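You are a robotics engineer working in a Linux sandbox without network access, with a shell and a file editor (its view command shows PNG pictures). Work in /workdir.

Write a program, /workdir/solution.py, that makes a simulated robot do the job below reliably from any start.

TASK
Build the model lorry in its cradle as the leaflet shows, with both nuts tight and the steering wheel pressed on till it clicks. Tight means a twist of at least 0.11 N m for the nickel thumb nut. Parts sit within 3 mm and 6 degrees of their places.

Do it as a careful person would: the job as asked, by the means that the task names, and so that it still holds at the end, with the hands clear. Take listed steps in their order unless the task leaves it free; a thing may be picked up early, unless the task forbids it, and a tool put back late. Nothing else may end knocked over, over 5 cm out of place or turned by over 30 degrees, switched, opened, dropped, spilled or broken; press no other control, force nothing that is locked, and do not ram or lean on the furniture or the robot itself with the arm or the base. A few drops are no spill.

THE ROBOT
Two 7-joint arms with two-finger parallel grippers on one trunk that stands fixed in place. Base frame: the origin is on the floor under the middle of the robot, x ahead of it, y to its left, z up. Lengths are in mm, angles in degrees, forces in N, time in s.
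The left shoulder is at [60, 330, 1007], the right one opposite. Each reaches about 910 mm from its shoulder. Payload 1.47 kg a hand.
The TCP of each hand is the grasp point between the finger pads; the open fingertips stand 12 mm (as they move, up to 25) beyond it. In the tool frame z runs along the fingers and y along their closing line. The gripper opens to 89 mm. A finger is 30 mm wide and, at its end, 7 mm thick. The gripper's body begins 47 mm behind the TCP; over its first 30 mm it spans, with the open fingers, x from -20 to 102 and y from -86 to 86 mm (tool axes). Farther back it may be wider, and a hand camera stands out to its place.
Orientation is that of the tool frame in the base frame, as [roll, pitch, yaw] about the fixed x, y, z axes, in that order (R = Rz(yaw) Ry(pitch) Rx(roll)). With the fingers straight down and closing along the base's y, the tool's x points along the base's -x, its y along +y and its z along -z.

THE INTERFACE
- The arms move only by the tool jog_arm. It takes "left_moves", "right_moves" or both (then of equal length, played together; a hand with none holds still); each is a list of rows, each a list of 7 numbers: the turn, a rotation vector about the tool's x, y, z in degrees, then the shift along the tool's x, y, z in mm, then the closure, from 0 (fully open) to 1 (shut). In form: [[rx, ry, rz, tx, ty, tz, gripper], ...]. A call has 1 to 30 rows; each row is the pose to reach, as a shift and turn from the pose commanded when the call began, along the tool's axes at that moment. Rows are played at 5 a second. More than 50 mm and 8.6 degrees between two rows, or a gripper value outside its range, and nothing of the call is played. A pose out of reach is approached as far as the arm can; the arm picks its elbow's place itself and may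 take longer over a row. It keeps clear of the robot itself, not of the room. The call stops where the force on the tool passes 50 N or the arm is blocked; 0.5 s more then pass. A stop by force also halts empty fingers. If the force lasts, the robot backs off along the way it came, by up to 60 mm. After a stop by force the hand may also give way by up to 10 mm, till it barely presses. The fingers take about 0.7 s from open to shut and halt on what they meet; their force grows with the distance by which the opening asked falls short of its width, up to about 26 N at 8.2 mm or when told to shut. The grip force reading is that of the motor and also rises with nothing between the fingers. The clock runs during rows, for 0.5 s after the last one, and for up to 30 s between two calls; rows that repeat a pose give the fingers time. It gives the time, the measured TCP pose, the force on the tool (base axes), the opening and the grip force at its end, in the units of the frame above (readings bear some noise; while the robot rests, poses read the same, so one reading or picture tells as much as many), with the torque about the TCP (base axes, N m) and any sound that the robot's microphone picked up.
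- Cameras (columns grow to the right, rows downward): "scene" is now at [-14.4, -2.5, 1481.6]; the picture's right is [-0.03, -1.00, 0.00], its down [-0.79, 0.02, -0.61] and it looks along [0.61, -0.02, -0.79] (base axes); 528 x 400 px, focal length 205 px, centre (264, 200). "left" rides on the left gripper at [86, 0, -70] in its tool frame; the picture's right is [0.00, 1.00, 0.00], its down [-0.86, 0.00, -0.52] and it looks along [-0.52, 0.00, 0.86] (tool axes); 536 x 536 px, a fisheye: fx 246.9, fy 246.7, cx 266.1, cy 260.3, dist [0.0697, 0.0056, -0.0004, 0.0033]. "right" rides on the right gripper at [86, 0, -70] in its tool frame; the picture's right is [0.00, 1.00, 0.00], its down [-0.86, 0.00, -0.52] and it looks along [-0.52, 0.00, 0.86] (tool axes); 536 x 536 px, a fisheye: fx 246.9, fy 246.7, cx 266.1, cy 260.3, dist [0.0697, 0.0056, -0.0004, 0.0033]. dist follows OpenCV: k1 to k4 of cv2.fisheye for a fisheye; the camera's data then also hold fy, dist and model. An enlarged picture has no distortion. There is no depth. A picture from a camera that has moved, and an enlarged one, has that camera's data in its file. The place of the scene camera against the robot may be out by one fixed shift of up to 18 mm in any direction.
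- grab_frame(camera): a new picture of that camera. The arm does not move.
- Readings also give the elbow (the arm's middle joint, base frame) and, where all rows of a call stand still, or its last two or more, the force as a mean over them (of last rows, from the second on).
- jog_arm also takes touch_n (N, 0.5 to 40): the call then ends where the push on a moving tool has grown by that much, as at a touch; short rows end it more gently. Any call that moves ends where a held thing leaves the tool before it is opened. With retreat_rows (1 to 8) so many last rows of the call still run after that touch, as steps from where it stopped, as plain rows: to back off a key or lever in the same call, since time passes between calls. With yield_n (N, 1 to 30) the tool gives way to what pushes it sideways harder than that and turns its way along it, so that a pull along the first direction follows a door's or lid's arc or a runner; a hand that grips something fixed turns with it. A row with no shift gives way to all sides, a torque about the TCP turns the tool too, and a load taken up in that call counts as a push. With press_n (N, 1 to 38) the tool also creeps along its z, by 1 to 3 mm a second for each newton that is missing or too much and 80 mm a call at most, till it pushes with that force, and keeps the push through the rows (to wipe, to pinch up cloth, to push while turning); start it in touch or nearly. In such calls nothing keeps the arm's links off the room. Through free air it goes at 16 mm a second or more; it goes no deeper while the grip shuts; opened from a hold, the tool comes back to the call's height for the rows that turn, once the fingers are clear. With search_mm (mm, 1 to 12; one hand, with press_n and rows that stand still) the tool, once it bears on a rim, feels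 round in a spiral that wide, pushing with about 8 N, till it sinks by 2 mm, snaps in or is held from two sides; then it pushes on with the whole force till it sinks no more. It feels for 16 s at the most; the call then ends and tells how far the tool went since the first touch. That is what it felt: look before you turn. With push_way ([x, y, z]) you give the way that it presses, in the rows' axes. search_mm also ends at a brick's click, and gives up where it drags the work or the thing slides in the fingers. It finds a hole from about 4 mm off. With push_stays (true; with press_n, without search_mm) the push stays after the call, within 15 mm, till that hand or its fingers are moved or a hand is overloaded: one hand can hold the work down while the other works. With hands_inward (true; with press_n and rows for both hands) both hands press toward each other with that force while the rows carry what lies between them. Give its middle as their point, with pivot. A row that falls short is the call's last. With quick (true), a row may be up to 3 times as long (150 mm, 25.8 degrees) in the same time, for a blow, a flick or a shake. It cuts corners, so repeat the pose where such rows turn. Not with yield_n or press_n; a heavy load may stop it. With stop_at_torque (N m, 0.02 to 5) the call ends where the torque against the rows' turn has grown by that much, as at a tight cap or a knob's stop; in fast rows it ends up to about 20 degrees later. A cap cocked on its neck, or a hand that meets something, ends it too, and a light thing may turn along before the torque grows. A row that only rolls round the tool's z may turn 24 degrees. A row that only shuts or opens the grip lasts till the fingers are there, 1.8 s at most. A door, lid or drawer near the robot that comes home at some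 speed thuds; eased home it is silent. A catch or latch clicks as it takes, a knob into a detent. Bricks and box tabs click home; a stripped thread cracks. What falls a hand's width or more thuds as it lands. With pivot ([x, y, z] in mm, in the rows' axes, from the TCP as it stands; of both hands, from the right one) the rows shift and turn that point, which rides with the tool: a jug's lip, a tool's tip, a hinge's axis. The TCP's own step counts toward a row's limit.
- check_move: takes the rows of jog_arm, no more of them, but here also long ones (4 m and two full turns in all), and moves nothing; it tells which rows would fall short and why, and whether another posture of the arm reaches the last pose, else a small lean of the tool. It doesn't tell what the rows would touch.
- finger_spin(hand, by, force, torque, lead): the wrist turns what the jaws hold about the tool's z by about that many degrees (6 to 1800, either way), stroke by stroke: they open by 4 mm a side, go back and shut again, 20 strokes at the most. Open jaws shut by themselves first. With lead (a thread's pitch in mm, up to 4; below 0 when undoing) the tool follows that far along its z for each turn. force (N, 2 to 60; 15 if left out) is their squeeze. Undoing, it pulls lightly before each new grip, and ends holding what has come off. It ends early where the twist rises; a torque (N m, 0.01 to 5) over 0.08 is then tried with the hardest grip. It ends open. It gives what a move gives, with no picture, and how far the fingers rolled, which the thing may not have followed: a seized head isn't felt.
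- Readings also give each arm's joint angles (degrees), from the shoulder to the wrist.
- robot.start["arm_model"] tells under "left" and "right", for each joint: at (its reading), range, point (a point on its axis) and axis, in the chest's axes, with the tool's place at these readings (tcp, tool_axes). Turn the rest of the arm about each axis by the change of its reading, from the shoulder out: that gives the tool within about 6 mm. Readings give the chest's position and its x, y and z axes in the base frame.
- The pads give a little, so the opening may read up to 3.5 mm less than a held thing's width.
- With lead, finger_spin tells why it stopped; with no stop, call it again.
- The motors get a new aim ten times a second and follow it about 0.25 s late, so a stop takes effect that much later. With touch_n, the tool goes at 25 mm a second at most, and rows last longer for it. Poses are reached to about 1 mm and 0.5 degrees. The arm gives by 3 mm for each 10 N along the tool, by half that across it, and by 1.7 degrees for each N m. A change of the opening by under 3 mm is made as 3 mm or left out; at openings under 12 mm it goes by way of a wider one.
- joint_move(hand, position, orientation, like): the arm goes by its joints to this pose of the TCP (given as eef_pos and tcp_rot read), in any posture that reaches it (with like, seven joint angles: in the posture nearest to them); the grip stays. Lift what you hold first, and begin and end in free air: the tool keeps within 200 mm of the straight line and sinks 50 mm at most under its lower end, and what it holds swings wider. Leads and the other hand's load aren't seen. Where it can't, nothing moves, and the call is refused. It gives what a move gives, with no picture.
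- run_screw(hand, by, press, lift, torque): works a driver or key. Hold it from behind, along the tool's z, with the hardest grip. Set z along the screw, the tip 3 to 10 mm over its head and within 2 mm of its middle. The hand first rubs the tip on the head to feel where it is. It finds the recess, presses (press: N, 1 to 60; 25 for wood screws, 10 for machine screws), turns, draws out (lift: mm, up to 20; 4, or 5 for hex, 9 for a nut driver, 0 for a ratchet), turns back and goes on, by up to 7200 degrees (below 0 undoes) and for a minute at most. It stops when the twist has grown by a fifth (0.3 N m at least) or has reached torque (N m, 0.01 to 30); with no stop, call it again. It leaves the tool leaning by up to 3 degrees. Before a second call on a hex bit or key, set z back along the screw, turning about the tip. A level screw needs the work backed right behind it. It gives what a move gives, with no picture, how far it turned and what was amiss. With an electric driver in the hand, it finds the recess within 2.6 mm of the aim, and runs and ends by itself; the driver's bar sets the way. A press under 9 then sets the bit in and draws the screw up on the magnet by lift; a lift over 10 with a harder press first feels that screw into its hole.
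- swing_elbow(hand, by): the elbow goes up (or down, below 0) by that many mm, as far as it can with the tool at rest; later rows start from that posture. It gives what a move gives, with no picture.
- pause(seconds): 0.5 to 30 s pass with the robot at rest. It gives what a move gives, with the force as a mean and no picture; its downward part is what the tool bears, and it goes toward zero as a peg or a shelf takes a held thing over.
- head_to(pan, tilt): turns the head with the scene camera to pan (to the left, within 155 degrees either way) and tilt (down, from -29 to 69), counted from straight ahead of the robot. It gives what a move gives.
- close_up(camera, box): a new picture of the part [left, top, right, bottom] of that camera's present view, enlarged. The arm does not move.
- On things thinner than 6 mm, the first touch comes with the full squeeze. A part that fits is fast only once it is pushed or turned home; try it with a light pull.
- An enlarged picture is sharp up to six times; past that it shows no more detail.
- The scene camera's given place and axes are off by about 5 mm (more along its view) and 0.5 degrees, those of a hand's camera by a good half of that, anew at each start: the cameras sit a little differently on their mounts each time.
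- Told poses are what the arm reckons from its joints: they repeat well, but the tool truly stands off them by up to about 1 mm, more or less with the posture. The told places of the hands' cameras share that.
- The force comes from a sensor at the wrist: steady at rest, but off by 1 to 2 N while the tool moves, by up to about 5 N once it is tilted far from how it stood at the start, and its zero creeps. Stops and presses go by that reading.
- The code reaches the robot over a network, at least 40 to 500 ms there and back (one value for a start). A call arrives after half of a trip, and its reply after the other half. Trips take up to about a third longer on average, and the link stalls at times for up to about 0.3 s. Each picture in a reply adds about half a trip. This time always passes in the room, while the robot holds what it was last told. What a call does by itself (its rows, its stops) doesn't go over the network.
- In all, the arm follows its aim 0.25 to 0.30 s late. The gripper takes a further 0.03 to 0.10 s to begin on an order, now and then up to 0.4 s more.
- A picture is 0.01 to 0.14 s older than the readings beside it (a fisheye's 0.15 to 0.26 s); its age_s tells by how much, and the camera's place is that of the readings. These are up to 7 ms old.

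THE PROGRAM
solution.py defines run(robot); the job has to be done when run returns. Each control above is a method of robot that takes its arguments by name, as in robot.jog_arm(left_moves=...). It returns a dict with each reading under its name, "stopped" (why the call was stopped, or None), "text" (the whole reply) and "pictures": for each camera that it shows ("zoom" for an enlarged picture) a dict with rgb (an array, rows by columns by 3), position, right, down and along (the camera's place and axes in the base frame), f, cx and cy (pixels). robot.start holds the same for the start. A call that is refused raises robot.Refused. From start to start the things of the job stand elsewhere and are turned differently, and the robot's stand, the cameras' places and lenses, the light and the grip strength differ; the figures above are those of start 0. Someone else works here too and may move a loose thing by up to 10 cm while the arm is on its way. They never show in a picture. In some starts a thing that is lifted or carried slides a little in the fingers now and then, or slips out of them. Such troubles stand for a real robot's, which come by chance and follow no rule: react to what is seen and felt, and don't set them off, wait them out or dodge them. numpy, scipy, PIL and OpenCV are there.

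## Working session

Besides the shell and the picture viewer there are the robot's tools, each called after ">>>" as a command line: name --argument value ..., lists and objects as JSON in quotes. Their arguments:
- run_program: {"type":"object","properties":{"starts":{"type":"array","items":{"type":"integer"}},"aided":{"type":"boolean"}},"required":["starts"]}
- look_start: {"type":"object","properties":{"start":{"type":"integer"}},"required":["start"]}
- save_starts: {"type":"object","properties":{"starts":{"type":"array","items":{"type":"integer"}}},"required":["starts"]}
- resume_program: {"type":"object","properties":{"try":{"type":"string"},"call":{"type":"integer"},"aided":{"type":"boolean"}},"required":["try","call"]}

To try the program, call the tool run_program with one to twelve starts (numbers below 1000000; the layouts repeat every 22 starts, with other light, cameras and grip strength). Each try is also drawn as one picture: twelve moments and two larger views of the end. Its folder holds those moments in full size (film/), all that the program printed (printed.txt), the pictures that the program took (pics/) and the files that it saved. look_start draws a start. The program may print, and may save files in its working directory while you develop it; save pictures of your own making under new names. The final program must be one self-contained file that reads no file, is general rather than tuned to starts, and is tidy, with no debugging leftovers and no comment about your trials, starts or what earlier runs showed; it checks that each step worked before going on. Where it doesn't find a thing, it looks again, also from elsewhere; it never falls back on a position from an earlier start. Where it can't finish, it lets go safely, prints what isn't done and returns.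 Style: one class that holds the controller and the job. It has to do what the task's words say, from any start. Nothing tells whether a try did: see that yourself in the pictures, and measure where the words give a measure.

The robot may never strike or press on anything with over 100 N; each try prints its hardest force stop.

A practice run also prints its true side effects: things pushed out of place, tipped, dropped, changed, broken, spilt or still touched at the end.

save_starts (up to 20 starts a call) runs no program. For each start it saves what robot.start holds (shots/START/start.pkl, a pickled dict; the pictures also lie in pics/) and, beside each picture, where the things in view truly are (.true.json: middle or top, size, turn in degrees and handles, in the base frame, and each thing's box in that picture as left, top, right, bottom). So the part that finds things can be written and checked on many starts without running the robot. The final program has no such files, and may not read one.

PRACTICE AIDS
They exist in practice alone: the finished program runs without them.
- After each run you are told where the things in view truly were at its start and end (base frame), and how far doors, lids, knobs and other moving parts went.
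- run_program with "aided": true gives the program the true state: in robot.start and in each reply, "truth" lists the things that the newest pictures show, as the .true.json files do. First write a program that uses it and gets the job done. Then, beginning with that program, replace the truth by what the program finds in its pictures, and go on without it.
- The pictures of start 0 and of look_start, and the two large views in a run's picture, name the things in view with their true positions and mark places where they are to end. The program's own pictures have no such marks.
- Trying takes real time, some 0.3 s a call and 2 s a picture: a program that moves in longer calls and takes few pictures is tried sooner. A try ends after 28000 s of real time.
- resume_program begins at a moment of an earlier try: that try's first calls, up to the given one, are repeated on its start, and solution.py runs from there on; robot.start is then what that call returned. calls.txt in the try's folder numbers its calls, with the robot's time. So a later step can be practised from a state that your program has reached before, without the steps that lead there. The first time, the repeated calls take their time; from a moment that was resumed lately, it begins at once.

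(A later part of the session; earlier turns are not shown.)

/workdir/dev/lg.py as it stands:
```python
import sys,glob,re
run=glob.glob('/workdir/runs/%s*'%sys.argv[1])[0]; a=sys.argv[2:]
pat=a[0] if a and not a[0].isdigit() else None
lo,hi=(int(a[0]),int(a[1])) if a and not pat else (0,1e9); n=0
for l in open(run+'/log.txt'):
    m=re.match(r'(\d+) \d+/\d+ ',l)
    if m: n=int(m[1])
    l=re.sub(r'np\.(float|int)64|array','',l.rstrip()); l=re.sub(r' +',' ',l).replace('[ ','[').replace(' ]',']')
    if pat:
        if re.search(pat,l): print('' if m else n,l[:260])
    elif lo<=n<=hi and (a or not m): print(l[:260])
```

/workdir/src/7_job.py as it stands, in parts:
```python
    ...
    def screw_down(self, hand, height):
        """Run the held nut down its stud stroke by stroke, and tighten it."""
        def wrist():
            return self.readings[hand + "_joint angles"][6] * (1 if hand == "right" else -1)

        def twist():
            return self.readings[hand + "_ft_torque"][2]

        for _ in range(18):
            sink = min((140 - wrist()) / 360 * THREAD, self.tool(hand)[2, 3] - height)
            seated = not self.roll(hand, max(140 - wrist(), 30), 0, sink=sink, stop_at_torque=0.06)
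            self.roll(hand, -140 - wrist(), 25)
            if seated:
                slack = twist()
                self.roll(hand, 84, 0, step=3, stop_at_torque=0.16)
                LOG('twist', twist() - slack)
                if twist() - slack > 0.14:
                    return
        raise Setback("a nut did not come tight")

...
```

```bash
cd /workdir; python3 dev/lg.py 017_start12 162 212 | cut -c1-215 | sed 's/stop_at_torque/T/'; python3 dev/lg.py 017_start9 'found|plan' | cut -c1-150
```

```text
162 166/329 jog_a r 3 {'touch_n': 3} [641.9, -133.3, 770.9] [180.0, 0.2, 45.0] w 27.7 F [0.2, -0.2, -0.4] [-20, 58, 54, 88, -51, 62, 2]
163 167/330 jog_a r 2 [642.0, -133.4, 770.9] [180.0, 0.2, 45.0] w 19.5 F [0.0, 0.0, -0.6] [-20, 58, 54, 88, -51, 62, 2]
grasp [-0.19 0.28 0.36] [-0. 0.2 -0.03] 19.5
164 167/332 jog_a r 3 [642.1, -133.7, 816.0] [180.0, 0.2, 45.0] w 19.5 F [-0.2, -0.2, -0.6] [-21, 54, 56, 87, -48, 66, 0]
165 168/334 jog_a r 9 [644.0, -34.4, 838.3] [179.9, -0.1, 74.8] w 19.5 F [0.1, -0.3, -0.5] [-7, 60, 59, 72, -50, 74, -24]
 hand nut 0.41 [-0.03 0.07 0.12] [0. 0.95 0.]
 lorry 0.51 [-0.67 -0.02 -0.49] [0.01 0.01 0.28]
error [-0.68 1.] [-0.94 0.38 0.52]
167 170/336 jog_a r 2 [642.7, -32.3, 836.8] [-179.6, 1.2, 75.3] w 19.5 F [-0.1, -0.2, -0.3] [-6, 60, 58, 70, -50, 76, -25]
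168 170/337 jog_a r 2 [644.0, -33.2, 836.9] [179.9, 1.0, 75.8] w 19.5 F [0.0, -0.2, -0.8] [-6, 60, 58, 71, -50, 75, -25]
hover [-0.68 -0.2] [0.07 0.08 -0.48]
169 171/338 jog_a r 14 {'touch_n': 2} [644.0, -33.8, 834.5] [179.9, 1.0, 75.8] w 19.5 F [-0.2, -0.4, 0.0] [-6, 60, 58, 71, -50, 75, -26] stopped in row 5 (right hand): the force on the tool changed by as muc
170 171/340 jog_a r 3 [644.1, -33.8, 834.5] [179.9, 1.0, 75.8] w 19.5 F [-0.1, -0.3, 1.7] [-6, 60, 58, 71, -50, 75, -26]
step 9.7 [-0.34, -0.46, 1.41]
171 172/341 jog_a r 3 [644.1, -33.7, 834.5] [179.9, 1.0, 75.8] w 19.5 F [-0.7, -0.7, 3.5] [-6, 60, 58, 71, -50, 75, -26]
step 9.7 [-0.63, -0.78, 3.45]
down 9.7 [0.78 -0.3 9.99]
172 174/344 jog_a r 9 {'T': 0.06} [643.5, -33.8, 831.4] [179.8, -1.1, -89.8] w 19.5 F [0.1, -0.4, -2.7] [6, 50, 32, 73, -28, 66, 131]
173 175/348 jog_a r 14 [643.9, -33.6, 832.0] [-178.9, -0.2, -179.0] w 25.0 F [-0.1, -0.2, -0.6] [-9, 67, 69, 70, -61, 81, -127]
174 178/352 jog_a r 14 {'T': 0.06} [644.2, -33.0, 833.4] [179.8, -1.0, -86.5] w 0.0 F [-0.9, -1.2, 3.4] [6, 50, 33, 73, -28, 66, 128]
175 179/356 jog_a r 14 [644.1, -33.9, 831.6] [-178.8, 0.0, -178.3] w 25.0 F [-0.3, 0.1, -0.5] [-9, 66, 67, 70, -60, 80, -128]
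176 182/361 jog_a r 14 {'T': 0.06} [644.1, -33.1, 832.7] [179.7, -1.0, -87.2] w 0.0 F [-1.6, 0.6, 3.4] [6, 50, 33, 72, -28, 66, 128]
177 183/365 jog_a r 14 [643.9, -33.9, 831.7] [-178.9, -0.3, -178.4] w 25.0 F [-0.3, 0.3, -0.4] [-9, 67, 68, 70, -60, 80, -128]
178 186/370 jog_a r 14 {'T': 0.06} [644.1, -33.3, 832.2] [180.0, -1.1, -87.1] w 0.0 F [-1.9, 0.3, 4.0] [7, 49, 31, 73, -27, 65, 128]
179 187/374 jog_a r 14 [644.2, -34.6, 830.2] [-179.1, -0.4, -178.8] w 25.0 F [-0.1, -0.3, -0.8] [-9, 66, 67, 70, -60, 80, -128]
180 188/376 jog_a r 14 {'T': 0.06} [644.4, -34.3, 832.0] [-179.0, 0.6, 129.5] w 0.0 F [0.4, -0.3, 0.3] [-8, 63, 62, 70, -55, 77, -78] stopped in row 4 (right hand): the held thing left the tool; the com
181 189/378 jog_a r 4 [644.4, -33.7, 831.7] [-179.1, -0.6, -167.7] w 25.0 F [-0.1, 0.1, -0.7] [-9, 67, 68, 70, -61, 81, -139]
182 192/386 jog_a r 30 {'T': 0.16} [643.8, -34.2, 832.2] [-179.1, 0.9, 107.9] w 0.0 F [0.0, -0.2, -0.6] [-6, 62, 59, 70, -52, 76, -57]
twist 0.0
183 194/389 jog_a r 10 {'T': 0.06} [644.6, -35.0, 832.0] [179.6, -1.0, -89.7] w 0.0 F [-0.2, -0.7, 1.4] [7, 49, 31, 73, -26, 66, 130]
184 195/392 jog_a r 14 [644.1, -34.3, 831.3] [-179.1, -0.5, -179.2] w 25.0 F [0.0, -0.2, -0.6] [-9, 66, 67, 70, -60, 80, -128]
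185 198/398 jog_a r 14 {'T': 0.06} [643.9, -34.3, 831.7] [179.7, -0.8, -87.6] w 0.0 F [-0.5, -0.3, 2.6] [7, 49, 31, 73, -26, 65, 128]
186 199/402 jog_a r 14 [644.5, -34.7, 831.4] [-179.0, -0.2, -179.0] w 25.0 F [0.0, -0.3, -0.7] [-9, 66, 67, 70, -59, 79, -128]
187 203/406 jog_a r 14 {'T': 0.06} [645.3, -34.9, 831.2] [179.5, -1.0, -87.5] w 0.0 F [-1.4, -0.3, 2.6] [6, 50, 32, 72, -27, 66, 128]
188 204/410 jog_a r 14 [645.0, -35.4, 830.8] [-179.1, -0.2, -179.2] w 25.0 F [-0.2, -0.1, -0.5] [-10, 67, 68, 70, -61, 80, -128]
189 207/414 jog_a r 14 {'T': 0.06} [643.9, -34.3, 830.7] [179.6, -0.8, -87.0] w 0.0 F [-0.9, 1.2, 1.8] [6, 50, 32, 73, -27, 65, 128]
190 209/418 jog_a r 14 [644.5, -34.7, 829.8] [-179.0, -0.2, -178.7] w 25.0 F [-0.4, -0.2, -0.6] [-9, 66, 67, 70, -60, 79, -128]
191 213/422 jog_a r 14 {'T': 0.06} [644.7, -34.3, 829.9] [179.4, -0.7, -87.4] w 0.0 F [-1.1, 0.2, 1.7] [6, 50, 33, 72, -28, 66, 128]
192 215/426 jog_a r 14 [643.9, -34.0, 829.1] [-178.9, -0.2, -178.6] w 25.0 F [0.3, -0.2, -0.9] [-9, 67, 68, 70, -61, 80, -128]
193 218/431 jog_a r 14 {'T': 0.06} [644.2, -34.2, 829.5] [179.6, -0.9, -86.9] w 0.0 F [-0.7, 0.3, 2.2] [6, 50, 33, 73, -28, 66, 128]
194 220/435 jog_a r 14 [644.4, -34.9, 828.9] [-179.0, -0.3, -177.8] w 25.0 F [0.1, -0.1, -0.8] [-10, 67, 68, 70, -61, 80, -129]
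195 224/440 jog_a r 14 {'T': 0.06} [644.3, -34.0, 829.3] [179.6, -1.1, -87.0] w 0.0 F [-1.7, -0.4, 3.0] [6, 50, 34, 72, -29, 66, 128]
196 225/444 jog_a r 14 [645.3, -34.9, 828.4] [-179.0, -0.4, -178.0] w 25.0 F [0.1, -0.3, -0.4] [-9, 67, 68, 70, -61, 80, -129]
197 228/448 jog_a r 14 {'T': 0.06} [645.5, -35.9, 829.3] [178.8, -0.2, -25.3] w 0.0 F [0.1, -0.2, 1.6] [1, 53, 42, 72, -36, 68, 70] stopped in row 13 (right hand): the torque grew by the amount asked; t
198 229/452 jog_a r 11 [645.5, -34.3, 829.7] [-179.0, -0.6, -174.8] w 25.0 F [0.7, -0.6, -0.6] [-9, 67, 68, 69, -60, 80, -132]
199 232/459 jog_a r 30 {'T': 0.16} [645.3, -34.7, 829.3] [-179.2, 0.8, 101.2] w 0.0 F [-0.1, -0.7, 0.5] [-6, 62, 59, 70, -52, 76, -51]
twist -0.01
200 233/461 jog_a r 10 {'T': 0.06} [644.9, -34.5, 829.4] [179.7, -1.3, -90.3] w 0.0 F [-0.5, -0.4, 1.4] [6, 50, 33, 72, -29, 66, 132]
201 235/465 jog_a r 14 [644.8, -34.9, 828.5] [-179.0, -0.4, -177.9] w 25.0 F [-0.1, -0.2, -0.4] [-9, 67, 68, 70, -61, 80, -129]
202 238/470 jog_a r 14 {'T': 0.06} [645.0, -34.5, 829.3] [179.4, -0.7, -87.0] w 0.0 F [-1.1, 0.0, 2.6] [6, 50, 33, 72, -28, 66, 128]
203 240/474 jog_a r 14 [644.9, -34.7, 828.4] [-178.9, -0.3, -178.8] w 25.0 F [0.1, -0.2, -0.9] [-9, 67, 69, 70, -61, 80, -128]
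204 243/480 jog_a r 14 {'T': 0.06} [644.7, -34.0, 829.4] [179.4, -0.9, -86.8] w 0.0 F [-1.5, 0.5, 4.6] [6, 50, 33, 72, -28, 66, 128]
205 245/485 jog_a r 14 [644.6, -33.9, 827.3] [-179.0, -0.4, -178.4] w 25.0 F [-0.1, 0.1, -0.4] [-9, 67, 68, 70, -61, 80, -128]
206 246/486 jog_a r 14 {'T': 0.06} [643.9, -33.1, 828.2] [-179.1, -0.6, 178.8] w 19.5 F [-1.6, 1.0, -0.3] [-9, 66, 67, 70, -59, 80, -126] stopped in row 3 (right hand): the torque grew by the amount ask
207 247/488 jog_a r 2 [644.0, -33.1, 828.0] [-179.2, -0.6, -166.9] w 25.4 F [0.0, -0.3, -0.5] [-9, 67, 68, 70, -60, 80, -140]
208 251/495 jog_a r 30 {'T': 0.16} [644.2, -34.2, 829.4] [-179.1, 0.8, 108.9] w 0.0 F [-0.2, -0.8, 2.6] [-7, 63, 61, 70, -54, 77, -58]
twist 0.02
209 253/498 jog_a r 10 {'T': 0.06} [644.5, -32.7, 829.3] [179.5, -0.7, -89.0] w 0.0 F [-1.2, 1.4, 4.4] [6, 50, 33, 73, -27, 66, 130]
210 255/503 jog_a r 14 [644.3, -33.6, 827.7] [-179.2, -0.5, -178.8] w 25.0 F [0.0, 0.1, -0.7] [-9, 67, 68, 70, -61, 80, -128]
Traceback (most recent call last):
 File "/workdir/dev/harness.py", line 64, in main
 try: then(J,b,types.SimpleNamespace(**extra)) if then else b.run()
 ~~~~~^^
 File "job.py", line 1297, in run
 self.fit_one(step)
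 ~~~~~~~~~~~~^^^^^^
 File "job.py", line 1289, in fit_one
 self.place(step, plan, seats[plan.goal])
 ~~~~~~~~~~^^^^^^^^^^^^^^^^^^^^^^^^^^^^^^
 File "job.py", line 1271, in place
 self.screw_down(hand, aim(0)[2, 3])
 ~~~~~~~~~~~~~~~^^^^^^^^^^^^^^^^^^^^
 File "job.py", line 1247, in screw_down
 raise Setback("a nut did not come tight")
job.Setback: a nut did not come tight

62 found nut [574.04 -676.52 739.87] 0.0 1.15
62 found load bed [287.85 -608.86 739.87] 52.6 1.02
62 found bonnet [373.53 -152.36 739.87] 93.1 1.01
62 found nut [427.49 -714.15 739.87] -0.0 0.95
62 found radiator [305.98 -251.38 739.87] 95.4 0.94
62 found roof [517.64 -378.04 739.87] 173.8 0.93
62 found seat [508.33 -174. 739.87] -66.5 0.92
62 found chassis [307.03 -411.34 739.87] -134.5 0.91
62 found cab [584.18 -104.23 739.87] 130.4 0.76
62 found board holder [470.1 -573.93 739.87] 90.4 0.76
62 found steering wheel [548.48 -483.45 739.87] 0.0 0.75
62 found wheel set [263.81 -189.01 739.87] 4.1 0.64
62 found wheel set [329.83 -51.49 739.87] 87.3 0.62
62 found wheel set [529.83 -299.33 739.87] 86.2 0.59
62 plan wheel set ('right', 'c3.3 w4', 'tip', ([0. , 0. , 12.24]), ([-90., -0., 0.]), 'goal 0 room 20.0')
67 plan wheel set ('right', 'c2.8 w4', 'tip', ([0. , 0. , 12.24]), ([-90., -0., 0.]), 'goal 0 room 20.0')
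82 plan wheel set ('right', 'c1.9 w4', 'tip', ([0. , 0. , 12.24]), ([-90., -0., 0.]), 'goal 0 room 20.0')
85 plan wheel set ('right', 'c1.9 w4', 'tip', ([0. , 0. , 12.24]), ([-90., -0., 0.]), 'goal 0 room 20.0')
99 plan wheel set ('right', 'c1.9 w4', 'tip', ([0. , 0. , 12.24]), ([-90., -0., 0.]), 'goal 0 room 18.6')
102 plan wheel set ('right', 'c1.9 w4', 'tip', ([0. , 0. , 12.24]), ([-90., -0., 0.]), 'goal 0 room 19.9')
117 plan chassis ('right', 'c4.1 w44', 'tip', ([16., -0., 15.]), ([180., -0., 0.]), 'goal 0 room 20.0')
120 plan chassis ('right', 'c3.9 w44', 'tip', ([16., -0., 15.]), ([180., -0., 0.]), 'goal 0 room 20.0')
134 plan load bed ('right', 'c4.7 w58', 'tip', ([0., 0., 5.]), ([0., -0., 0.]), 'goal 0 room 20.0')
137 plan load bed ('right', 'c4.7 w58', 'tip', ([-0., -0., 6.]), ([180., -0., 0.]), 'goal 0 room 20.0')
149 plan nut None
149  plan = self.pick(thing, goals, step.kind is NUT)
```

```bash
cd /workdir && wc -l src/*.py && cat src/1_geo.py src/2_parts.py
```

```text
  317 src/1_geo.py
  163 src/2_parts.py
  155 src/3_see.py
  164 src/4_plan.py
  156 src/5_class.py
  121 src/6_survey.py
  222 src/7_job.py
 1298 total
import itertools
from types import SimpleNamespace

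import cv2
import numpy as np
from scipy.optimize import least_squares
from scipy.spatial import ConvexHull
from scipy.spatial.transform import Rotation

AHEAD, LEFT, UP = np.eye(3)


# ---------------------------------------------------------------- poses and cameras

def wrap(angle, period=360.0):
    return (angle + period / 2) % period - period / 2


def pose(position=(0, 0, 0), turn=(0, 0, 0)):
    """A 4x4 pose from a position and a rotation vector in degrees."""
    T = np.eye(4)
    T[:3, :3] = Rotation.from_rotvec(turn, degrees=True).as_matrix()
    T[:3, 3] = position
    return T


def flat(x=0.0, y=0.0, z=0.0, yaw=0.0):
    return pose((x, y, z), (0, 0, yaw))


def inverse(T):
    return np.linalg.inv(T)


def moved(T, points):
    return np.asarray(points, float) @ T[:3, :3].T + T[:3, 3]


def yaw_of(T):
    return np.degrees(np.arctan2(T[1, 0], T[0, 0]))


def turn_of(T):
    return Rotation.from_matrix(T[:3, :3]).as_rotvec(degrees=True)


def nudged(T, step):
    """T shifted by step[:3] and turned about its own origin by step[3:], in its parent's axes."""
    out = pose(turn=step[3:6]) @ T
    out[:3, 3] = T[:3, 3] + step[:3]
    return out


def project(view, points):
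    """Pixels of points in a view (a picture with the 4x4 pose of its camera)."""
    x, y, z = moved(inverse(view.pose), points).T
    if view.dist is None:
        scale = 1 / np.maximum(z, 1e-3)
    else:
        radius = np.hypot(x, y) + 1e-9
        angle = np.arctan2(radius, z)
        scale = angle * np.polyval([*view.dist[::-1], 1], angle ** 2) / radius
    return np.stack([view.cx + view.fx * scale * x, view.cy + view.fy * scale * y], -1)


def on_level(view, pixels, z):
    """Where the rays through pixels of an undistorted view meet the level z."""
    u, v = np.atleast_2d(pixels).T
    rays = np.stack([(u - view.cx) / view.fx, (v - view.cy) / view.fy, np.ones_like(u)], -1) @ view.pose[:3, :3].T
    return view.pose[:3, 3] + rays * ((z - view.pose[2, 3]) / rays[:, 2])[:, None]


def seen_from(view, frame):
    """The same view with its camera given in another frame."""
    screens = [(shape, inverse(frame) @ T) for shape, T in view.screens]
    return SimpleNamespace(**{**vars(view), "pose": inverse(frame) @ view.pose, "screens": screens})


# ---------------------------------------------------------------- shapes

def box(x0, x1, y0, y1, z0, z1):
    return np.array(list(itertools.product((x0, x1), (y0, y1), (z0, z1))), float)


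def circle(x, y, z, radius, sides=24):
    angle = np.arange(sides) * 2 * np.pi / sides
    return np.stack([x + radius * np.cos(angle), y + radius * np.sin(angle), np.full(sides, float(z))], -1)


def oblong(x0, x1, y0, y1, z, corner=0.0):
    """A level rectangle, its corners cut off by the given length."""
    if not corner:
        return np.array([(x0, y0, z), (x1, y0, z), (x1, y1, z), (x0, y1, z)], float)
    c = corner
    outline = [(x0 + c, y0), (x1 - c, y0), (x1, y0 + c), (x1, y1 - c), (x1 - c, y1), (x0 + c, y1), (x0, y1 - c), (x0, y0 + c)]
    return np.array([(x, y, z) for x, y in outline], float)


def turned(x, y, *rings):
    """A round, upright solid through rings of (height, radius)."""
    return np.vstack([circle(x, y, z, radius) for z, radius in rings])


def axes(points, order):
    """Points that were drawn in the axes `order` (for instance 'xzy'), put into x, y, z."""
    return points[:, [order.index(name) for name in "xyz"]]


def mirrored(solids, *names):
    for name in names:
        solids = solids + [s * [-1 if axis == name else 1 for axis in "xyz"] for s in solids]
    return solids


def planes_of(solid):
    equations = ConvexHull(solid).equations
    return equations[np.unique(equations.round(4), axis=0, return_index=True)[1]]


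def skin_of(solid, faces, spacing=3.5):
    """Points of a lattice that lie just inside the surface of a convex solid."""
    ticks = [np.linspace(low, high, int((high - low) / spacing) + 2) for low, high in zip(solid.min(0), solid.max(0))]
    points = np.stack(np.meshgrid(*ticks), -1).reshape(-1, 3)
    height = (points @ faces[:, :3].T + faces[:, 3]).max(1)
    return points[(height < 0.05) & (height > -2)]


def make_shape(solids, marks=(), holes=(), spacing=1.0):
    """Sample the edges of convex solids, and of marks and holes given as (outline, face normal)."""
    lines, first = [], 0
    for solid in solids:
        hull = ConvexHull(solid)
        for face, neighbours in enumerate(hull.neighbors):
            for corner, other in enumerate(neighbours):
                a, b = hull.equations[face, :3], hull.equations[other, :3]
                if other > face and a @ b < 0.9999:
                    lines.append((*(np.delete(hull.simplices[face], corner) + first), a, b, 0.6 * (a @ b < 0.9)))
        first += len(solid)
    for number, (outline, normal) in enumerate([*marks, *holes]):
        for i in range(len(outline)):
            j = (i + 1) % len(outline)
            inward = outline.mean(0) - (outline[i] + outline[j]) / 2
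            if number < len(marks):
                lines.append((first + i, first + j, normal, normal, 1.0))
            else:
                lines.append((first + i, first + j, normal, inward / np.linalg.norm(inward), 0.3))
        first += len(outline)
    corners = np.vstack([*solids, *(outline for outline, _ in [*marks, *holes])])
    i, j, side_a, side_b, crease = (np.array(column) for column in zip(*lines))
    length = np.linalg.norm(corners[j] - corners[i], axis=1)
    count = np.ceil(length / spacing).astype(int)
    line = np.repeat(np.arange(len(lines)), count)
    share = np.concatenate([(np.arange(n) + 0.5) / n for n in count])[:, None]
    points = corners[i[line]] * (1 - share) + corners[j[line]] * share
    planes = [planes_of(solid) for solid in solids]
    keep = np.ones(len(points), bool)
    for near, far in ((side_a, side_b), (side_b, side_a)):
        across = near[line] - far[line] * (near[line] * far[line]).sum(1, keepdims=True)
        beyond = points + 0.2 * across / (np.linalg.norm(across, axis=1, keepdims=True) + 1e-9) - 0.05 * far[line]
        for faces in planes:
            keep &= ~((beyond @ faces[:, :3].T + faces[:, 3] < 0).all(1) & (i[line] < sum(map(len, solids))))
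    line = line[keep]
    return SimpleNamespace(
        solids=solids, planes=planes, corners=np.vstack(solids), points=points[keep],
        along=(corners[j] - corners[i])[line] / length[line, None], side_a=side_a[line], side_b=side_b[line],
        crease=crease[line], span=(length / count / spacing)[line],
        cloud=np.vstack([points[keep], *map(skin_of, solids, planes)]))


def merged(members):
    """One shape from several, given as (shape, pose)."""
    solids = [moved(T, solid) for shape, T in members for solid in shape.solids]
    whole = SimpleNamespace(solids=solids, corners=np.vstack(solids),
                            planes=[faces @ inverse(T) for shape, T in members for faces in shape.planes],
                            points=np.vstack([moved(T, shape.points) for shape, T in members]))
    for name in ("along", "side_a", "side_b"):
        setattr(whole, name, np.vstack([getattr(shape, name) @ T[:3, :3].T for shape, T in members]))
    for name in ("crease", "span"):
        setattr(whole, name, np.concatenate([getattr(shape, name) for shape, _ in members]))
    return whole


def hidden(points, eye, screens):
    """Which points are hidden from the eye by the screens, given as (shape, pose)."""
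    out = np.zeros(len(points), bool)
    for shape, T in screens:
        local, origin = moved(inverse(T), points), moved(inverse(T), eye)
        rays = origin - local
        rays /= np.linalg.norm(rays, axis=1, keepdims=True)
        for solid, faces in zip(shape.solids, shape.planes):
            middle = solid.mean(0)
            near = np.flatnonzero(~out & (np.linalg.norm(np.cross(middle - local, rays), axis=1)
                                          < np.linalg.norm(solid - middle, axis=1).max()))
            height = local[near] @ faces[:, :3].T + faces[:, 3] + 0.05
            slope = rays[near] @ faces[:, :3].T
            reach = -height / np.where(np.abs(slope) < 1e-9, 1e-9, slope)
            enter = np.where(slope <= -1e-9, reach, 0).max(1, initial=0.3)
            out[near] = enter < np.where(slope > -1e-9, reach, 1e9).min(1, initial=1e9)
    return out


# ---------------------------------------------------------------- fitting shapes to pictures

def visible_edges(shape, T, view, screens=(), most=900):
    """The edge samples of a shape that a view shows: points, pixels, normals (pixels per mm), weights."""
    eye = view.pose[:3, 3]
    towards = moved(inverse(T), eye) - shape.points
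    front_a, front_b = (shape.side_a * towards).sum(1) > 0, (shape.side_b * towards).sum(1) > 0
    weight = np.where(front_a != front_b, 1.0, front_a * shape.crease) * shape.span
    index = np.flatnonzero(weight > 0)
    points = moved(T, shape.points[index])
    pixels = project(view, points)
    inside = ((pixels > 3) & (pixels < np.array(view.rgb.shape[1::-1]) - 4)).all(1)
    index, points, pixels = index[inside], points[inside], pixels[inside]
    keep = np.flatnonzero(~hidden(points, eye, [(shape, T), *screens, *view.screens]))
    keep = keep[np.linspace(0, len(keep) - 1, min(len(keep), most)).astype(int)]
    index, points, pixels = index[keep], points[keep], pixels[keep]
    across = np.cross(shape.along[index] @ T[:3, :3].T, points - eye)
    length = np.linalg.norm(across, axis=1) + 1e-9
    across /= length[:, None]
    tangent = project(view, points + 0.01 * shape.along[index] @ T[:3, :3].T) - pixels
    tangent /= np.linalg.norm(tangent, axis=1, keepdims=True) + 1e-12
    normal = tangent[:, ::-1] * [1, -1]
    normal *= ((project(view, points + 0.01 * across) - pixels) * normal).sum(1, keepdims=True) * 100
    weight = weight[index] * length / np.linalg.norm(points - eye, axis=1)
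    return SimpleNamespace(points=points, pixels=pixels, across=across, normal=normal, weight=weight, index=index)


def edge_strength(view, edges, offsets):
    """Colour contrast (0 to 1) across each edge sample at the given offsets in mm."""
    if not len(edges.points):
        return np.zeros((0, len(offsets)), np.float32)
    pitch = (offsets[1] - offsets[0]) * np.median(np.linalg.norm(edges.normal, axis=1))
    blur = max(0.8, 0.7 * pitch)
    image = cv2.GaussianBlur(view.rgb.astype(np.float32), (0, 0), blur)
    unit = edges.normal / (np.linalg.norm(edges.normal, axis=1, keepdims=True) + 1e-9)
    spots = edges.pixels[:, None] + offsets[:, None] * edges.normal[:, None]

    def sample(shift):
        maps = [(spots + (shift * unit + side * unit[:, ::-1] * [1, -1])[:, None]).astype(np.float32)
                for side in (-2 * blur, 0, 2 * blur)]
        return sum(cv2.remap(image, m, None, cv2.INTER_LINEAR, borderMode=cv2.BORDER_REPLICATE) for m in maps) / 3

    ahead, behind = sample(blur), sample(-blur)
    step, level = ahead - behind, (ahead + behind) / 2 + 12
    brightness = level.mean(2, keepdims=True)
    shade = step.mean(2, keepdims=True) / brightness
    tint = (step - shade * level) / brightness
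    contrast = shade[..., 0] ** 2 + 3 * (tint ** 2).sum(2)
    return np.sqrt(contrast)


def edge_rows(shape, T, views, screens, offsets, most=900):
    """Contrast profiles of all visible samples, their weights and how they move with the pose."""
    found = [visible_edges(shape, T, view, screens, most) for view in views]
    contrast = np.vstack([edge_strength(view, edges, offsets) for view, edges in zip(views, found)])
    across = np.vstack([edges.across for edges in found])
    lever = np.vstack([edges.points for edges in found]) - T[:3, 3]
    slopes = np.hstack([across, np.radians(np.cross(lever, across))])
    return contrast, np.concatenate([edges.weight for edges in found]), slopes, found


def saturated(contrast):
    return contrast ** 2 / (contrast ** 2 + 0.1 ** 2)


def search(shape, T, views, reach, screens=(), pitch=0.5):
    """The best pose on a grid round T; reach gives the half range of each of the six freedoms."""
    radius = np.linalg.norm(shape.corners - shape.corners.mean(0), axis=1).max()
    unit = np.repeat([1.0, np.radians(radius)], 3)
    counts = np.round(np.asarray(reach) * unit / pitch).astype(int)
    grid = np.array(list(itertools.product(*(range(-n, n + 1) for n in counts)))) * pitch / unit
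    half = int(np.linalg.norm(counts[:3]) + counts[3:].sum()) + 3
    contrast, weight, slopes, _ = edge_rows(shape, T, views, screens, np.arange(-half, half + 1) * pitch, 400)
    if len(weight) < 8:
        return T, 0.0
    gain = saturated(contrast)
    gain = (gain - 0.7 * cv2.blur(gain, (7, 1))) * weight[:, None] / weight.sum()
    rows = (np.arange(len(weight)) * gain.shape[1])[:, None]
    scores = np.concatenate([
        gain.ravel()[rows + np.clip(np.rint(slopes @ part.T / pitch).astype(int) + half, 0, 2 * half)].sum(0)
        for part in np.array_split(grid, len(grid) // 2000 + 1)])
    return nudged(T, grid[scores.argmax()]), scores.max()


def peaks_of(contrast, offsets):
    """Sub-sample places of the profiles' maxima and their worth (0 where there is no maximum)."""
    left, middle, right = contrast[:, :-2], contrast[:, 1:-1], contrast[:, 2:]
    top = (middle > left) & (middle >= right)
    shift = np.where(top, (left - right) / np.minimum(2 * (left - 2 * middle + right), -1e-9), 0)
    return offsets[1:-1] + shift * (offsets[1] - offsets[0]), top * saturated(middle)


def nearest_peaks(places, worth, expected, width):
    merit = worth * np.exp(-0.5 * ((places - expected[:, None]) / width) ** 2)
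    best = merit.argmax(1)
    rows = np.arange(len(best))
    return places[rows, best], merit[rows, best]


def refine(shape, T, views, freedom, screens=(), grain=0.12):
    """Settle T on the picture's edges; freedom is how far each of the six may be off. Gives pose and score."""
    freedom, offsets = np.asarray(freedom, float), np.arange(-16, 17) * grain
    total, score = np.zeros(6), 0.0
    for widths in ((6, 5, 4, 3), (3, 2.5, 2, 2, 2)):
        contrast, weight, slopes, _ = edge_rows(shape, T, views, screens, offsets)
        if len(weight) < 8:
            return T, 0.0
        places, worth = peaks_of(contrast, offsets)
        step = np.zeros(6)
        for width in np.repeat(widths, 2):
            target, merit = nearest_peaks(places, worth, slopes @ step, width * grain)
            trust = weight * merit / (6 * grain) ** 2
            stiff = 1 / (freedom + 1e-6) ** 2
            step = np.linalg.solve(slopes.T * trust @ slopes + np.diag(stiff), slopes.T @ (trust * target) - stiff * total)
        T, total, score = nudged(T, step), total + step, np.average(merit, weights=weight)
    return T, score


# ---------------------------------------------------------------- the kit
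# Each thing has its origin in the middle of its underside; x points to the lorry's front.

AXLES = (68, -26, -69)
STUDS = (-22, -74)
PITCH = 12.7
THREAD = 0.8


def pin(x, y, z, height, radius=2.0):
    return turned(x, y, (z, radius), (z + height - 2.2, radius), (z + height, radius - 1))


def side_holes(places, half_width):
    return [(axes(circle(x, z, side * half_width, 2, 12), "xzy"), side * LEFT) for x, z in places for side in (-1, 1)]


def gabled(length, width, eaves, ridge_width, ridge):
    return [np.vstack([box(-length, length, -width, width, 0, eaves),
                       oblong(-length, length, -ridge_width, ridge_width, ridge)])]


def cradle_shape():
    base = np.vstack([oblong(-108, 108, -52, 52, 0, 2.5), oblong(-108, 108, -52, 52, 7.5, 2.5),
                      oblong(-105.6, 105.6, -49.6, 49.6, 10, 1.6)])
    chocks = mirrored([np.vstack([oblong(11, 20, 25, 44, 10), oblong(15, 20, 25, 44, 16)])], "x", "y")
    solids = [base, *mirrored([box(108, 123, -9, 9, 0, 4)], "x"), *(s + x * AHEAD for s in chocks for x in AXLES)]
    return make_shape(solids, marks=[(oblong(0, 44, 37, 49, 10), UP)], spacing=1.5)


def holder_shape():
    blocks = [box(-16, 16, y - 4.6, y + 4.6, 4, 11.7) for y in (-54, -18, 18, 54)]
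    return make_shape([box(-54.2, 54.2, -71.8, 71.8, 0, 4), *blocks], spacing=1.5)


def wheel_set_shape():
    wheel = [turned(0, 0, (27.4, 15.5), (28.4, 19), (36.2, 19), (37.2, 15.5)), turned(0, 0, (23.2, 4), (27.4, 4))]
    solids = [*mirrored(wheel, "z"), turned(0, 0, (-23.2, 2), (23.2, 2))]
    return make_shape([axes(solid, "xzy") + 19 * UP for solid in solids])


def chassis_shape():
    solids = [box(-101, 101, -22, 22, 9, 23), turned(38, 0, (23, 3.5), (45, 3.5)), pin(38, 0, 45, 9),
              *(pin(x, 0, 23, 19, 2.5) for x in STUDS), pin(60, 0, 23, 9), pin(80, 0, 23, 9),
              *mirrored([pin(19, 9, 23, 9), pin(95, 10, 23, 9)], "y")]
    holes = [(circle(PITCH * i, PITCH * j, 23, 2, 12), UP)
             for i in range(-7, 8) for j in (-1, 0, 1) if j or i not in (-6, -2, 3, 5, 6)]
    return make_shape(solids, holes=holes + side_holes([(PITCH * i, 15.3) for i in range(-7, 8)], 22))


def bed_shape():
    post = [box(47.7, 55, 21.7, 29, 10, 26)]
    for inset in (0, 5):
        post += [box(43.1, 47.7, 28.5 - inset, 28.8 - inset, 10, 26), box(54.5 - inset, 54.8 - inset, 17.1, 21.7, 10, 26)]
    holes = [(circle(PITCH * i, PITCH * j, 10, 2, 12), UP) for i in range(-3, 4) for j in (-1, 1)]
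    holes += [(circle(x, 0, 10, 2.7, 12), UP) for x in (-26, 26)]
    return make_shape([box(-55, 55, -29, 29, 8.5, 10), *mirrored(post, "x", "y")], holes=holes)


def nut_shape():
    holes = [(circle(0, 0, 10, 2.7, 16), UP), (circle(0, 0, 0, 2.7, 16), -UP)]
    return make_shape([turned(0, 0, (0, 9.7), (10, 9.7))], holes=holes, spacing=0.5)


def board_shape(length, columns):
    plate = axes(np.vstack([oblong(-length, length, 0, 28, y, 1) for y in (-0.9, 0.9)]), "xzy")
    places = [(PITCH * i, 14 + PITCH * j) for i in range(-columns, columns + 1) for j in (-0.5, 0.5)]
    return make_shape([plate], holes=side_holes(places, 0.9), spacing=0.7)


def seat_shape():
    cushion = np.vstack([oblong(-6, 6, -16, 16, z, 2) for z in (0, 12.7)])
    back = np.vstack([oblong(-6, -2, -16, 16, 12.7, 1), oblong(-6, -2, -16, 16, 26, 1), oblong(-5, -3, -15, 15, 27)])
    holes = [(circle(0, y, z, 2.3, 16), normal) for y in (-9, 9) for z, normal in ((12.7, UP), (0, -UP))]
    return make_shape([cushion, back], holes=holes, spacing=0.6)


def bonnet_shape():
    slits = [(axes(oblong(x - 0.63, x + 0.63, 7.8, 19.9, 16 * side), "xzy"), side * LEFT)
             for x in range(-12, 13, 4) for side in (-1, 1)]
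    return make_shape(gabled(19, 16, 23.7, 8, 31), marks=slits, spacing=0.8)


def radiator_shape():
    slits = [(axes(oblong(y - 0.83, y + 0.83, 3.9, 25.9, 5 * side), "yzx"), side * AHEAD)
             for y in np.arange(-13.5, 14, 3) for side in (-1, 1)]
    return make_shape([*gabled(5, 18, 27.9, 9, 35), turned(0, 0, (35, 2.6), (38.2, 2.6))], marks=slits, spacing=0.8)


def steering_wheel_shape():
    solids = [turned(0, 0, (6.7, 9.5), (8.1, 9.5), (9, 8.75)), turned(0, 0, (0, 4.2), (6.7, 4.2))]
    return make_shape(solids, holes=[(circle(0, 0, 9, 7.4), UP), (circle(0, 0, 9, 2.5, 16), UP)], spacing=0.5)


def cab_shape():
    side = [box(-20, 20, 22.7, 24, 0, 32.2), box(-20, 20, 22.7, 24, 53, 58), *mirrored([box(15, 20, 22.7, 24, 32.2, 53)], "x")]
    end = [box(18.7, 20, -22.7, 22.7, 6, 39), box(18.7, 20, -22.7, 22.7, 53, 58), *mirrored([box(18.7, 20, 18, 22.7, 39, 53)], "y")]
    return make_shape(mirrored(side, "y") + mirrored(end, "x"), holes=side_holes([(PITCH * i, 16.3) for i in (-1, 0, 1)], 24))


def roof_shape():
    lid = np.vstack([oblong(-22, 22, -26, 26, 8, 2.1), oblong(-22, 22, -26, 26, 12.15, 2.1), oblong(-20.2, 20.2, -24.2, 24.2, 14, 0.8)])
    return make_shape([lid, box(-18.6, 18.6, -22.6, 22.6, 2, 8)], spacing=0.8)


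def turns(axis, angles, height=0.0):
    """Poses that turn a thing about an axis through the point at that height over its origin."""
    return np.array([flat(z=height) @ pose(turn=angle * axis) @ flat(z=-height) for angle in angles])


def combined(first, second):
    return (first[:, None] @ second).reshape(-1, 4, 4)


def make_kind(name, shape, colour, count=1, alike=(0,), widths=()):
    """alike: the turns about z that leave it as it was; widths: (yaw of the closing line, width) of its holds."""
    return SimpleNamespace(name=name, shape=shape, colour=colour, count=count, alike=turns(UP, alike),
                           period=360 / len(alike), widths=widths, holds=None,
                           middle=np.array([0, 0, np.mean([shape.solids[0][:, 2].min(), shape.solids[0][:, 2].max()])]))


HALF_TURN, ANY_TURN = (0, 180), range(0, 360, 15)
CRADLE = make_kind("cradle", cradle_shape(), "wood")
HOLDER = make_kind("board holder", holder_shape(), "wood", alike=HALF_TURN)
WHEEL_SET = make_kind("wheel set", wheel_set_shape(), "black", 3, HALF_TURN, [(0, 4)])
CHASSIS = make_kind("chassis", chassis_shape(), "purple", widths=[(90, 44)])
BED = make_kind("load bed", bed_shape(), "cream", 1, HALF_TURN, [(90, 58)])
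NUT = make_kind("nut", nut_shape(), "nickel", 2, ANY_TURN, [(90, 19.4)])
END_BOARD = make_kind("end board", board_shape(20.7, 1), "purple", 2, HALF_TURN, [(90, 1.8), (0, 41.4)])
SIDE_BOARD = make_kind("side board", board_shape(46.6, 3), "purple", 2, HALF_TURN, [(90, 1.8)])
SEAT = make_kind("seat", seat_shape(), "red", widths=[(90, 32), (0, 12)])
BONNET = make_kind("bonnet", bonnet_shape(), "teal", 1, HALF_TURN, [(90, 32), (0, 38)])
RADIATOR = make_kind("radiator", radiator_shape(), "brass", 1, HALF_TURN, [(90, 36), (0, 10)])
STEERING_WHEEL = make_kind("steering wheel", steering_wheel_shape(), "black", 1, ANY_TURN, [(90, 19)])
CAB = make_kind("cab", cab_shape(), "cream", 1, HALF_TURN, [(90, 48), (0, 40)])
ROOF = make_kind("roof", roof_shape(), "teal", 1, HALF_TURN, [(90, 52), (0, 44)])
WHEEL_SET.alike = combined(WHEEL_SET.alike, turns(LEFT, (0, -15, 15, -30, 30), 19))
LOOSE = (HOLDER, WHEEL_SET, CHASSIS, BED, NUT, SEAT, BONNET, RADIATOR, STEERING_WHEEL, CAB, ROOF)
BOARDS_IN_HOLDER = ((SIDE_BOARD, -54), (SIDE_BOARD, -18), (END_BOARD, 18), (END_BOARD, 54))


def make_step(kind, guides, seats, entry):
    """seats: its places in the frame of the first guide; entry: how far above them it starts to engage."""
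    return SimpleNamespace(kind=kind, guides=guides, seats=seats, entry=entry)


FRONT = (CHASSIS, BED, SEAT, BONNET, RADIATOR, STEERING_WHEEL)
LEAFLET = (
    make_step(WHEEL_SET, (CRADLE,), [flat(x, 0, 10) for x in AXLES], 7),
    make_step(CHASSIS, (CRADLE, WHEEL_SET), [flat(0, 0, 22)], 10),
    make_step(BED, FRONT, [flat(-48, 0, 23)], 19),
    make_step(NUT, (BED,), [flat(x, 0, 10) for x in (-26, 26)], 9),
    make_step(END_BOARD, (BED,), [flat(x, 0, 10, 90) for x in (-52.15, 52.15)], 16),
    make_step(SIDE_BOARD, (BED,), [flat(0, y, 10) for y in (-26.2, 26.2)], 16),
    make_step(SEAT, FRONT, [flat(19, 0, 23)], 9),
    make_step(BONNET, FRONT, [flat(70, 0, 23)], 9),
    make_step(RADIATOR, FRONT, [flat(95, 0, 23)], 31),
    make_step(STEERING_WHEEL, FRONT, [flat(38, 0, 45)], 9),
    make_step(CAB, FRONT, [flat(29.9, 0, 17)], 31),
    make_step(ROOF, (CAB,), [flat(0, 0, 50)], 8),
)
```

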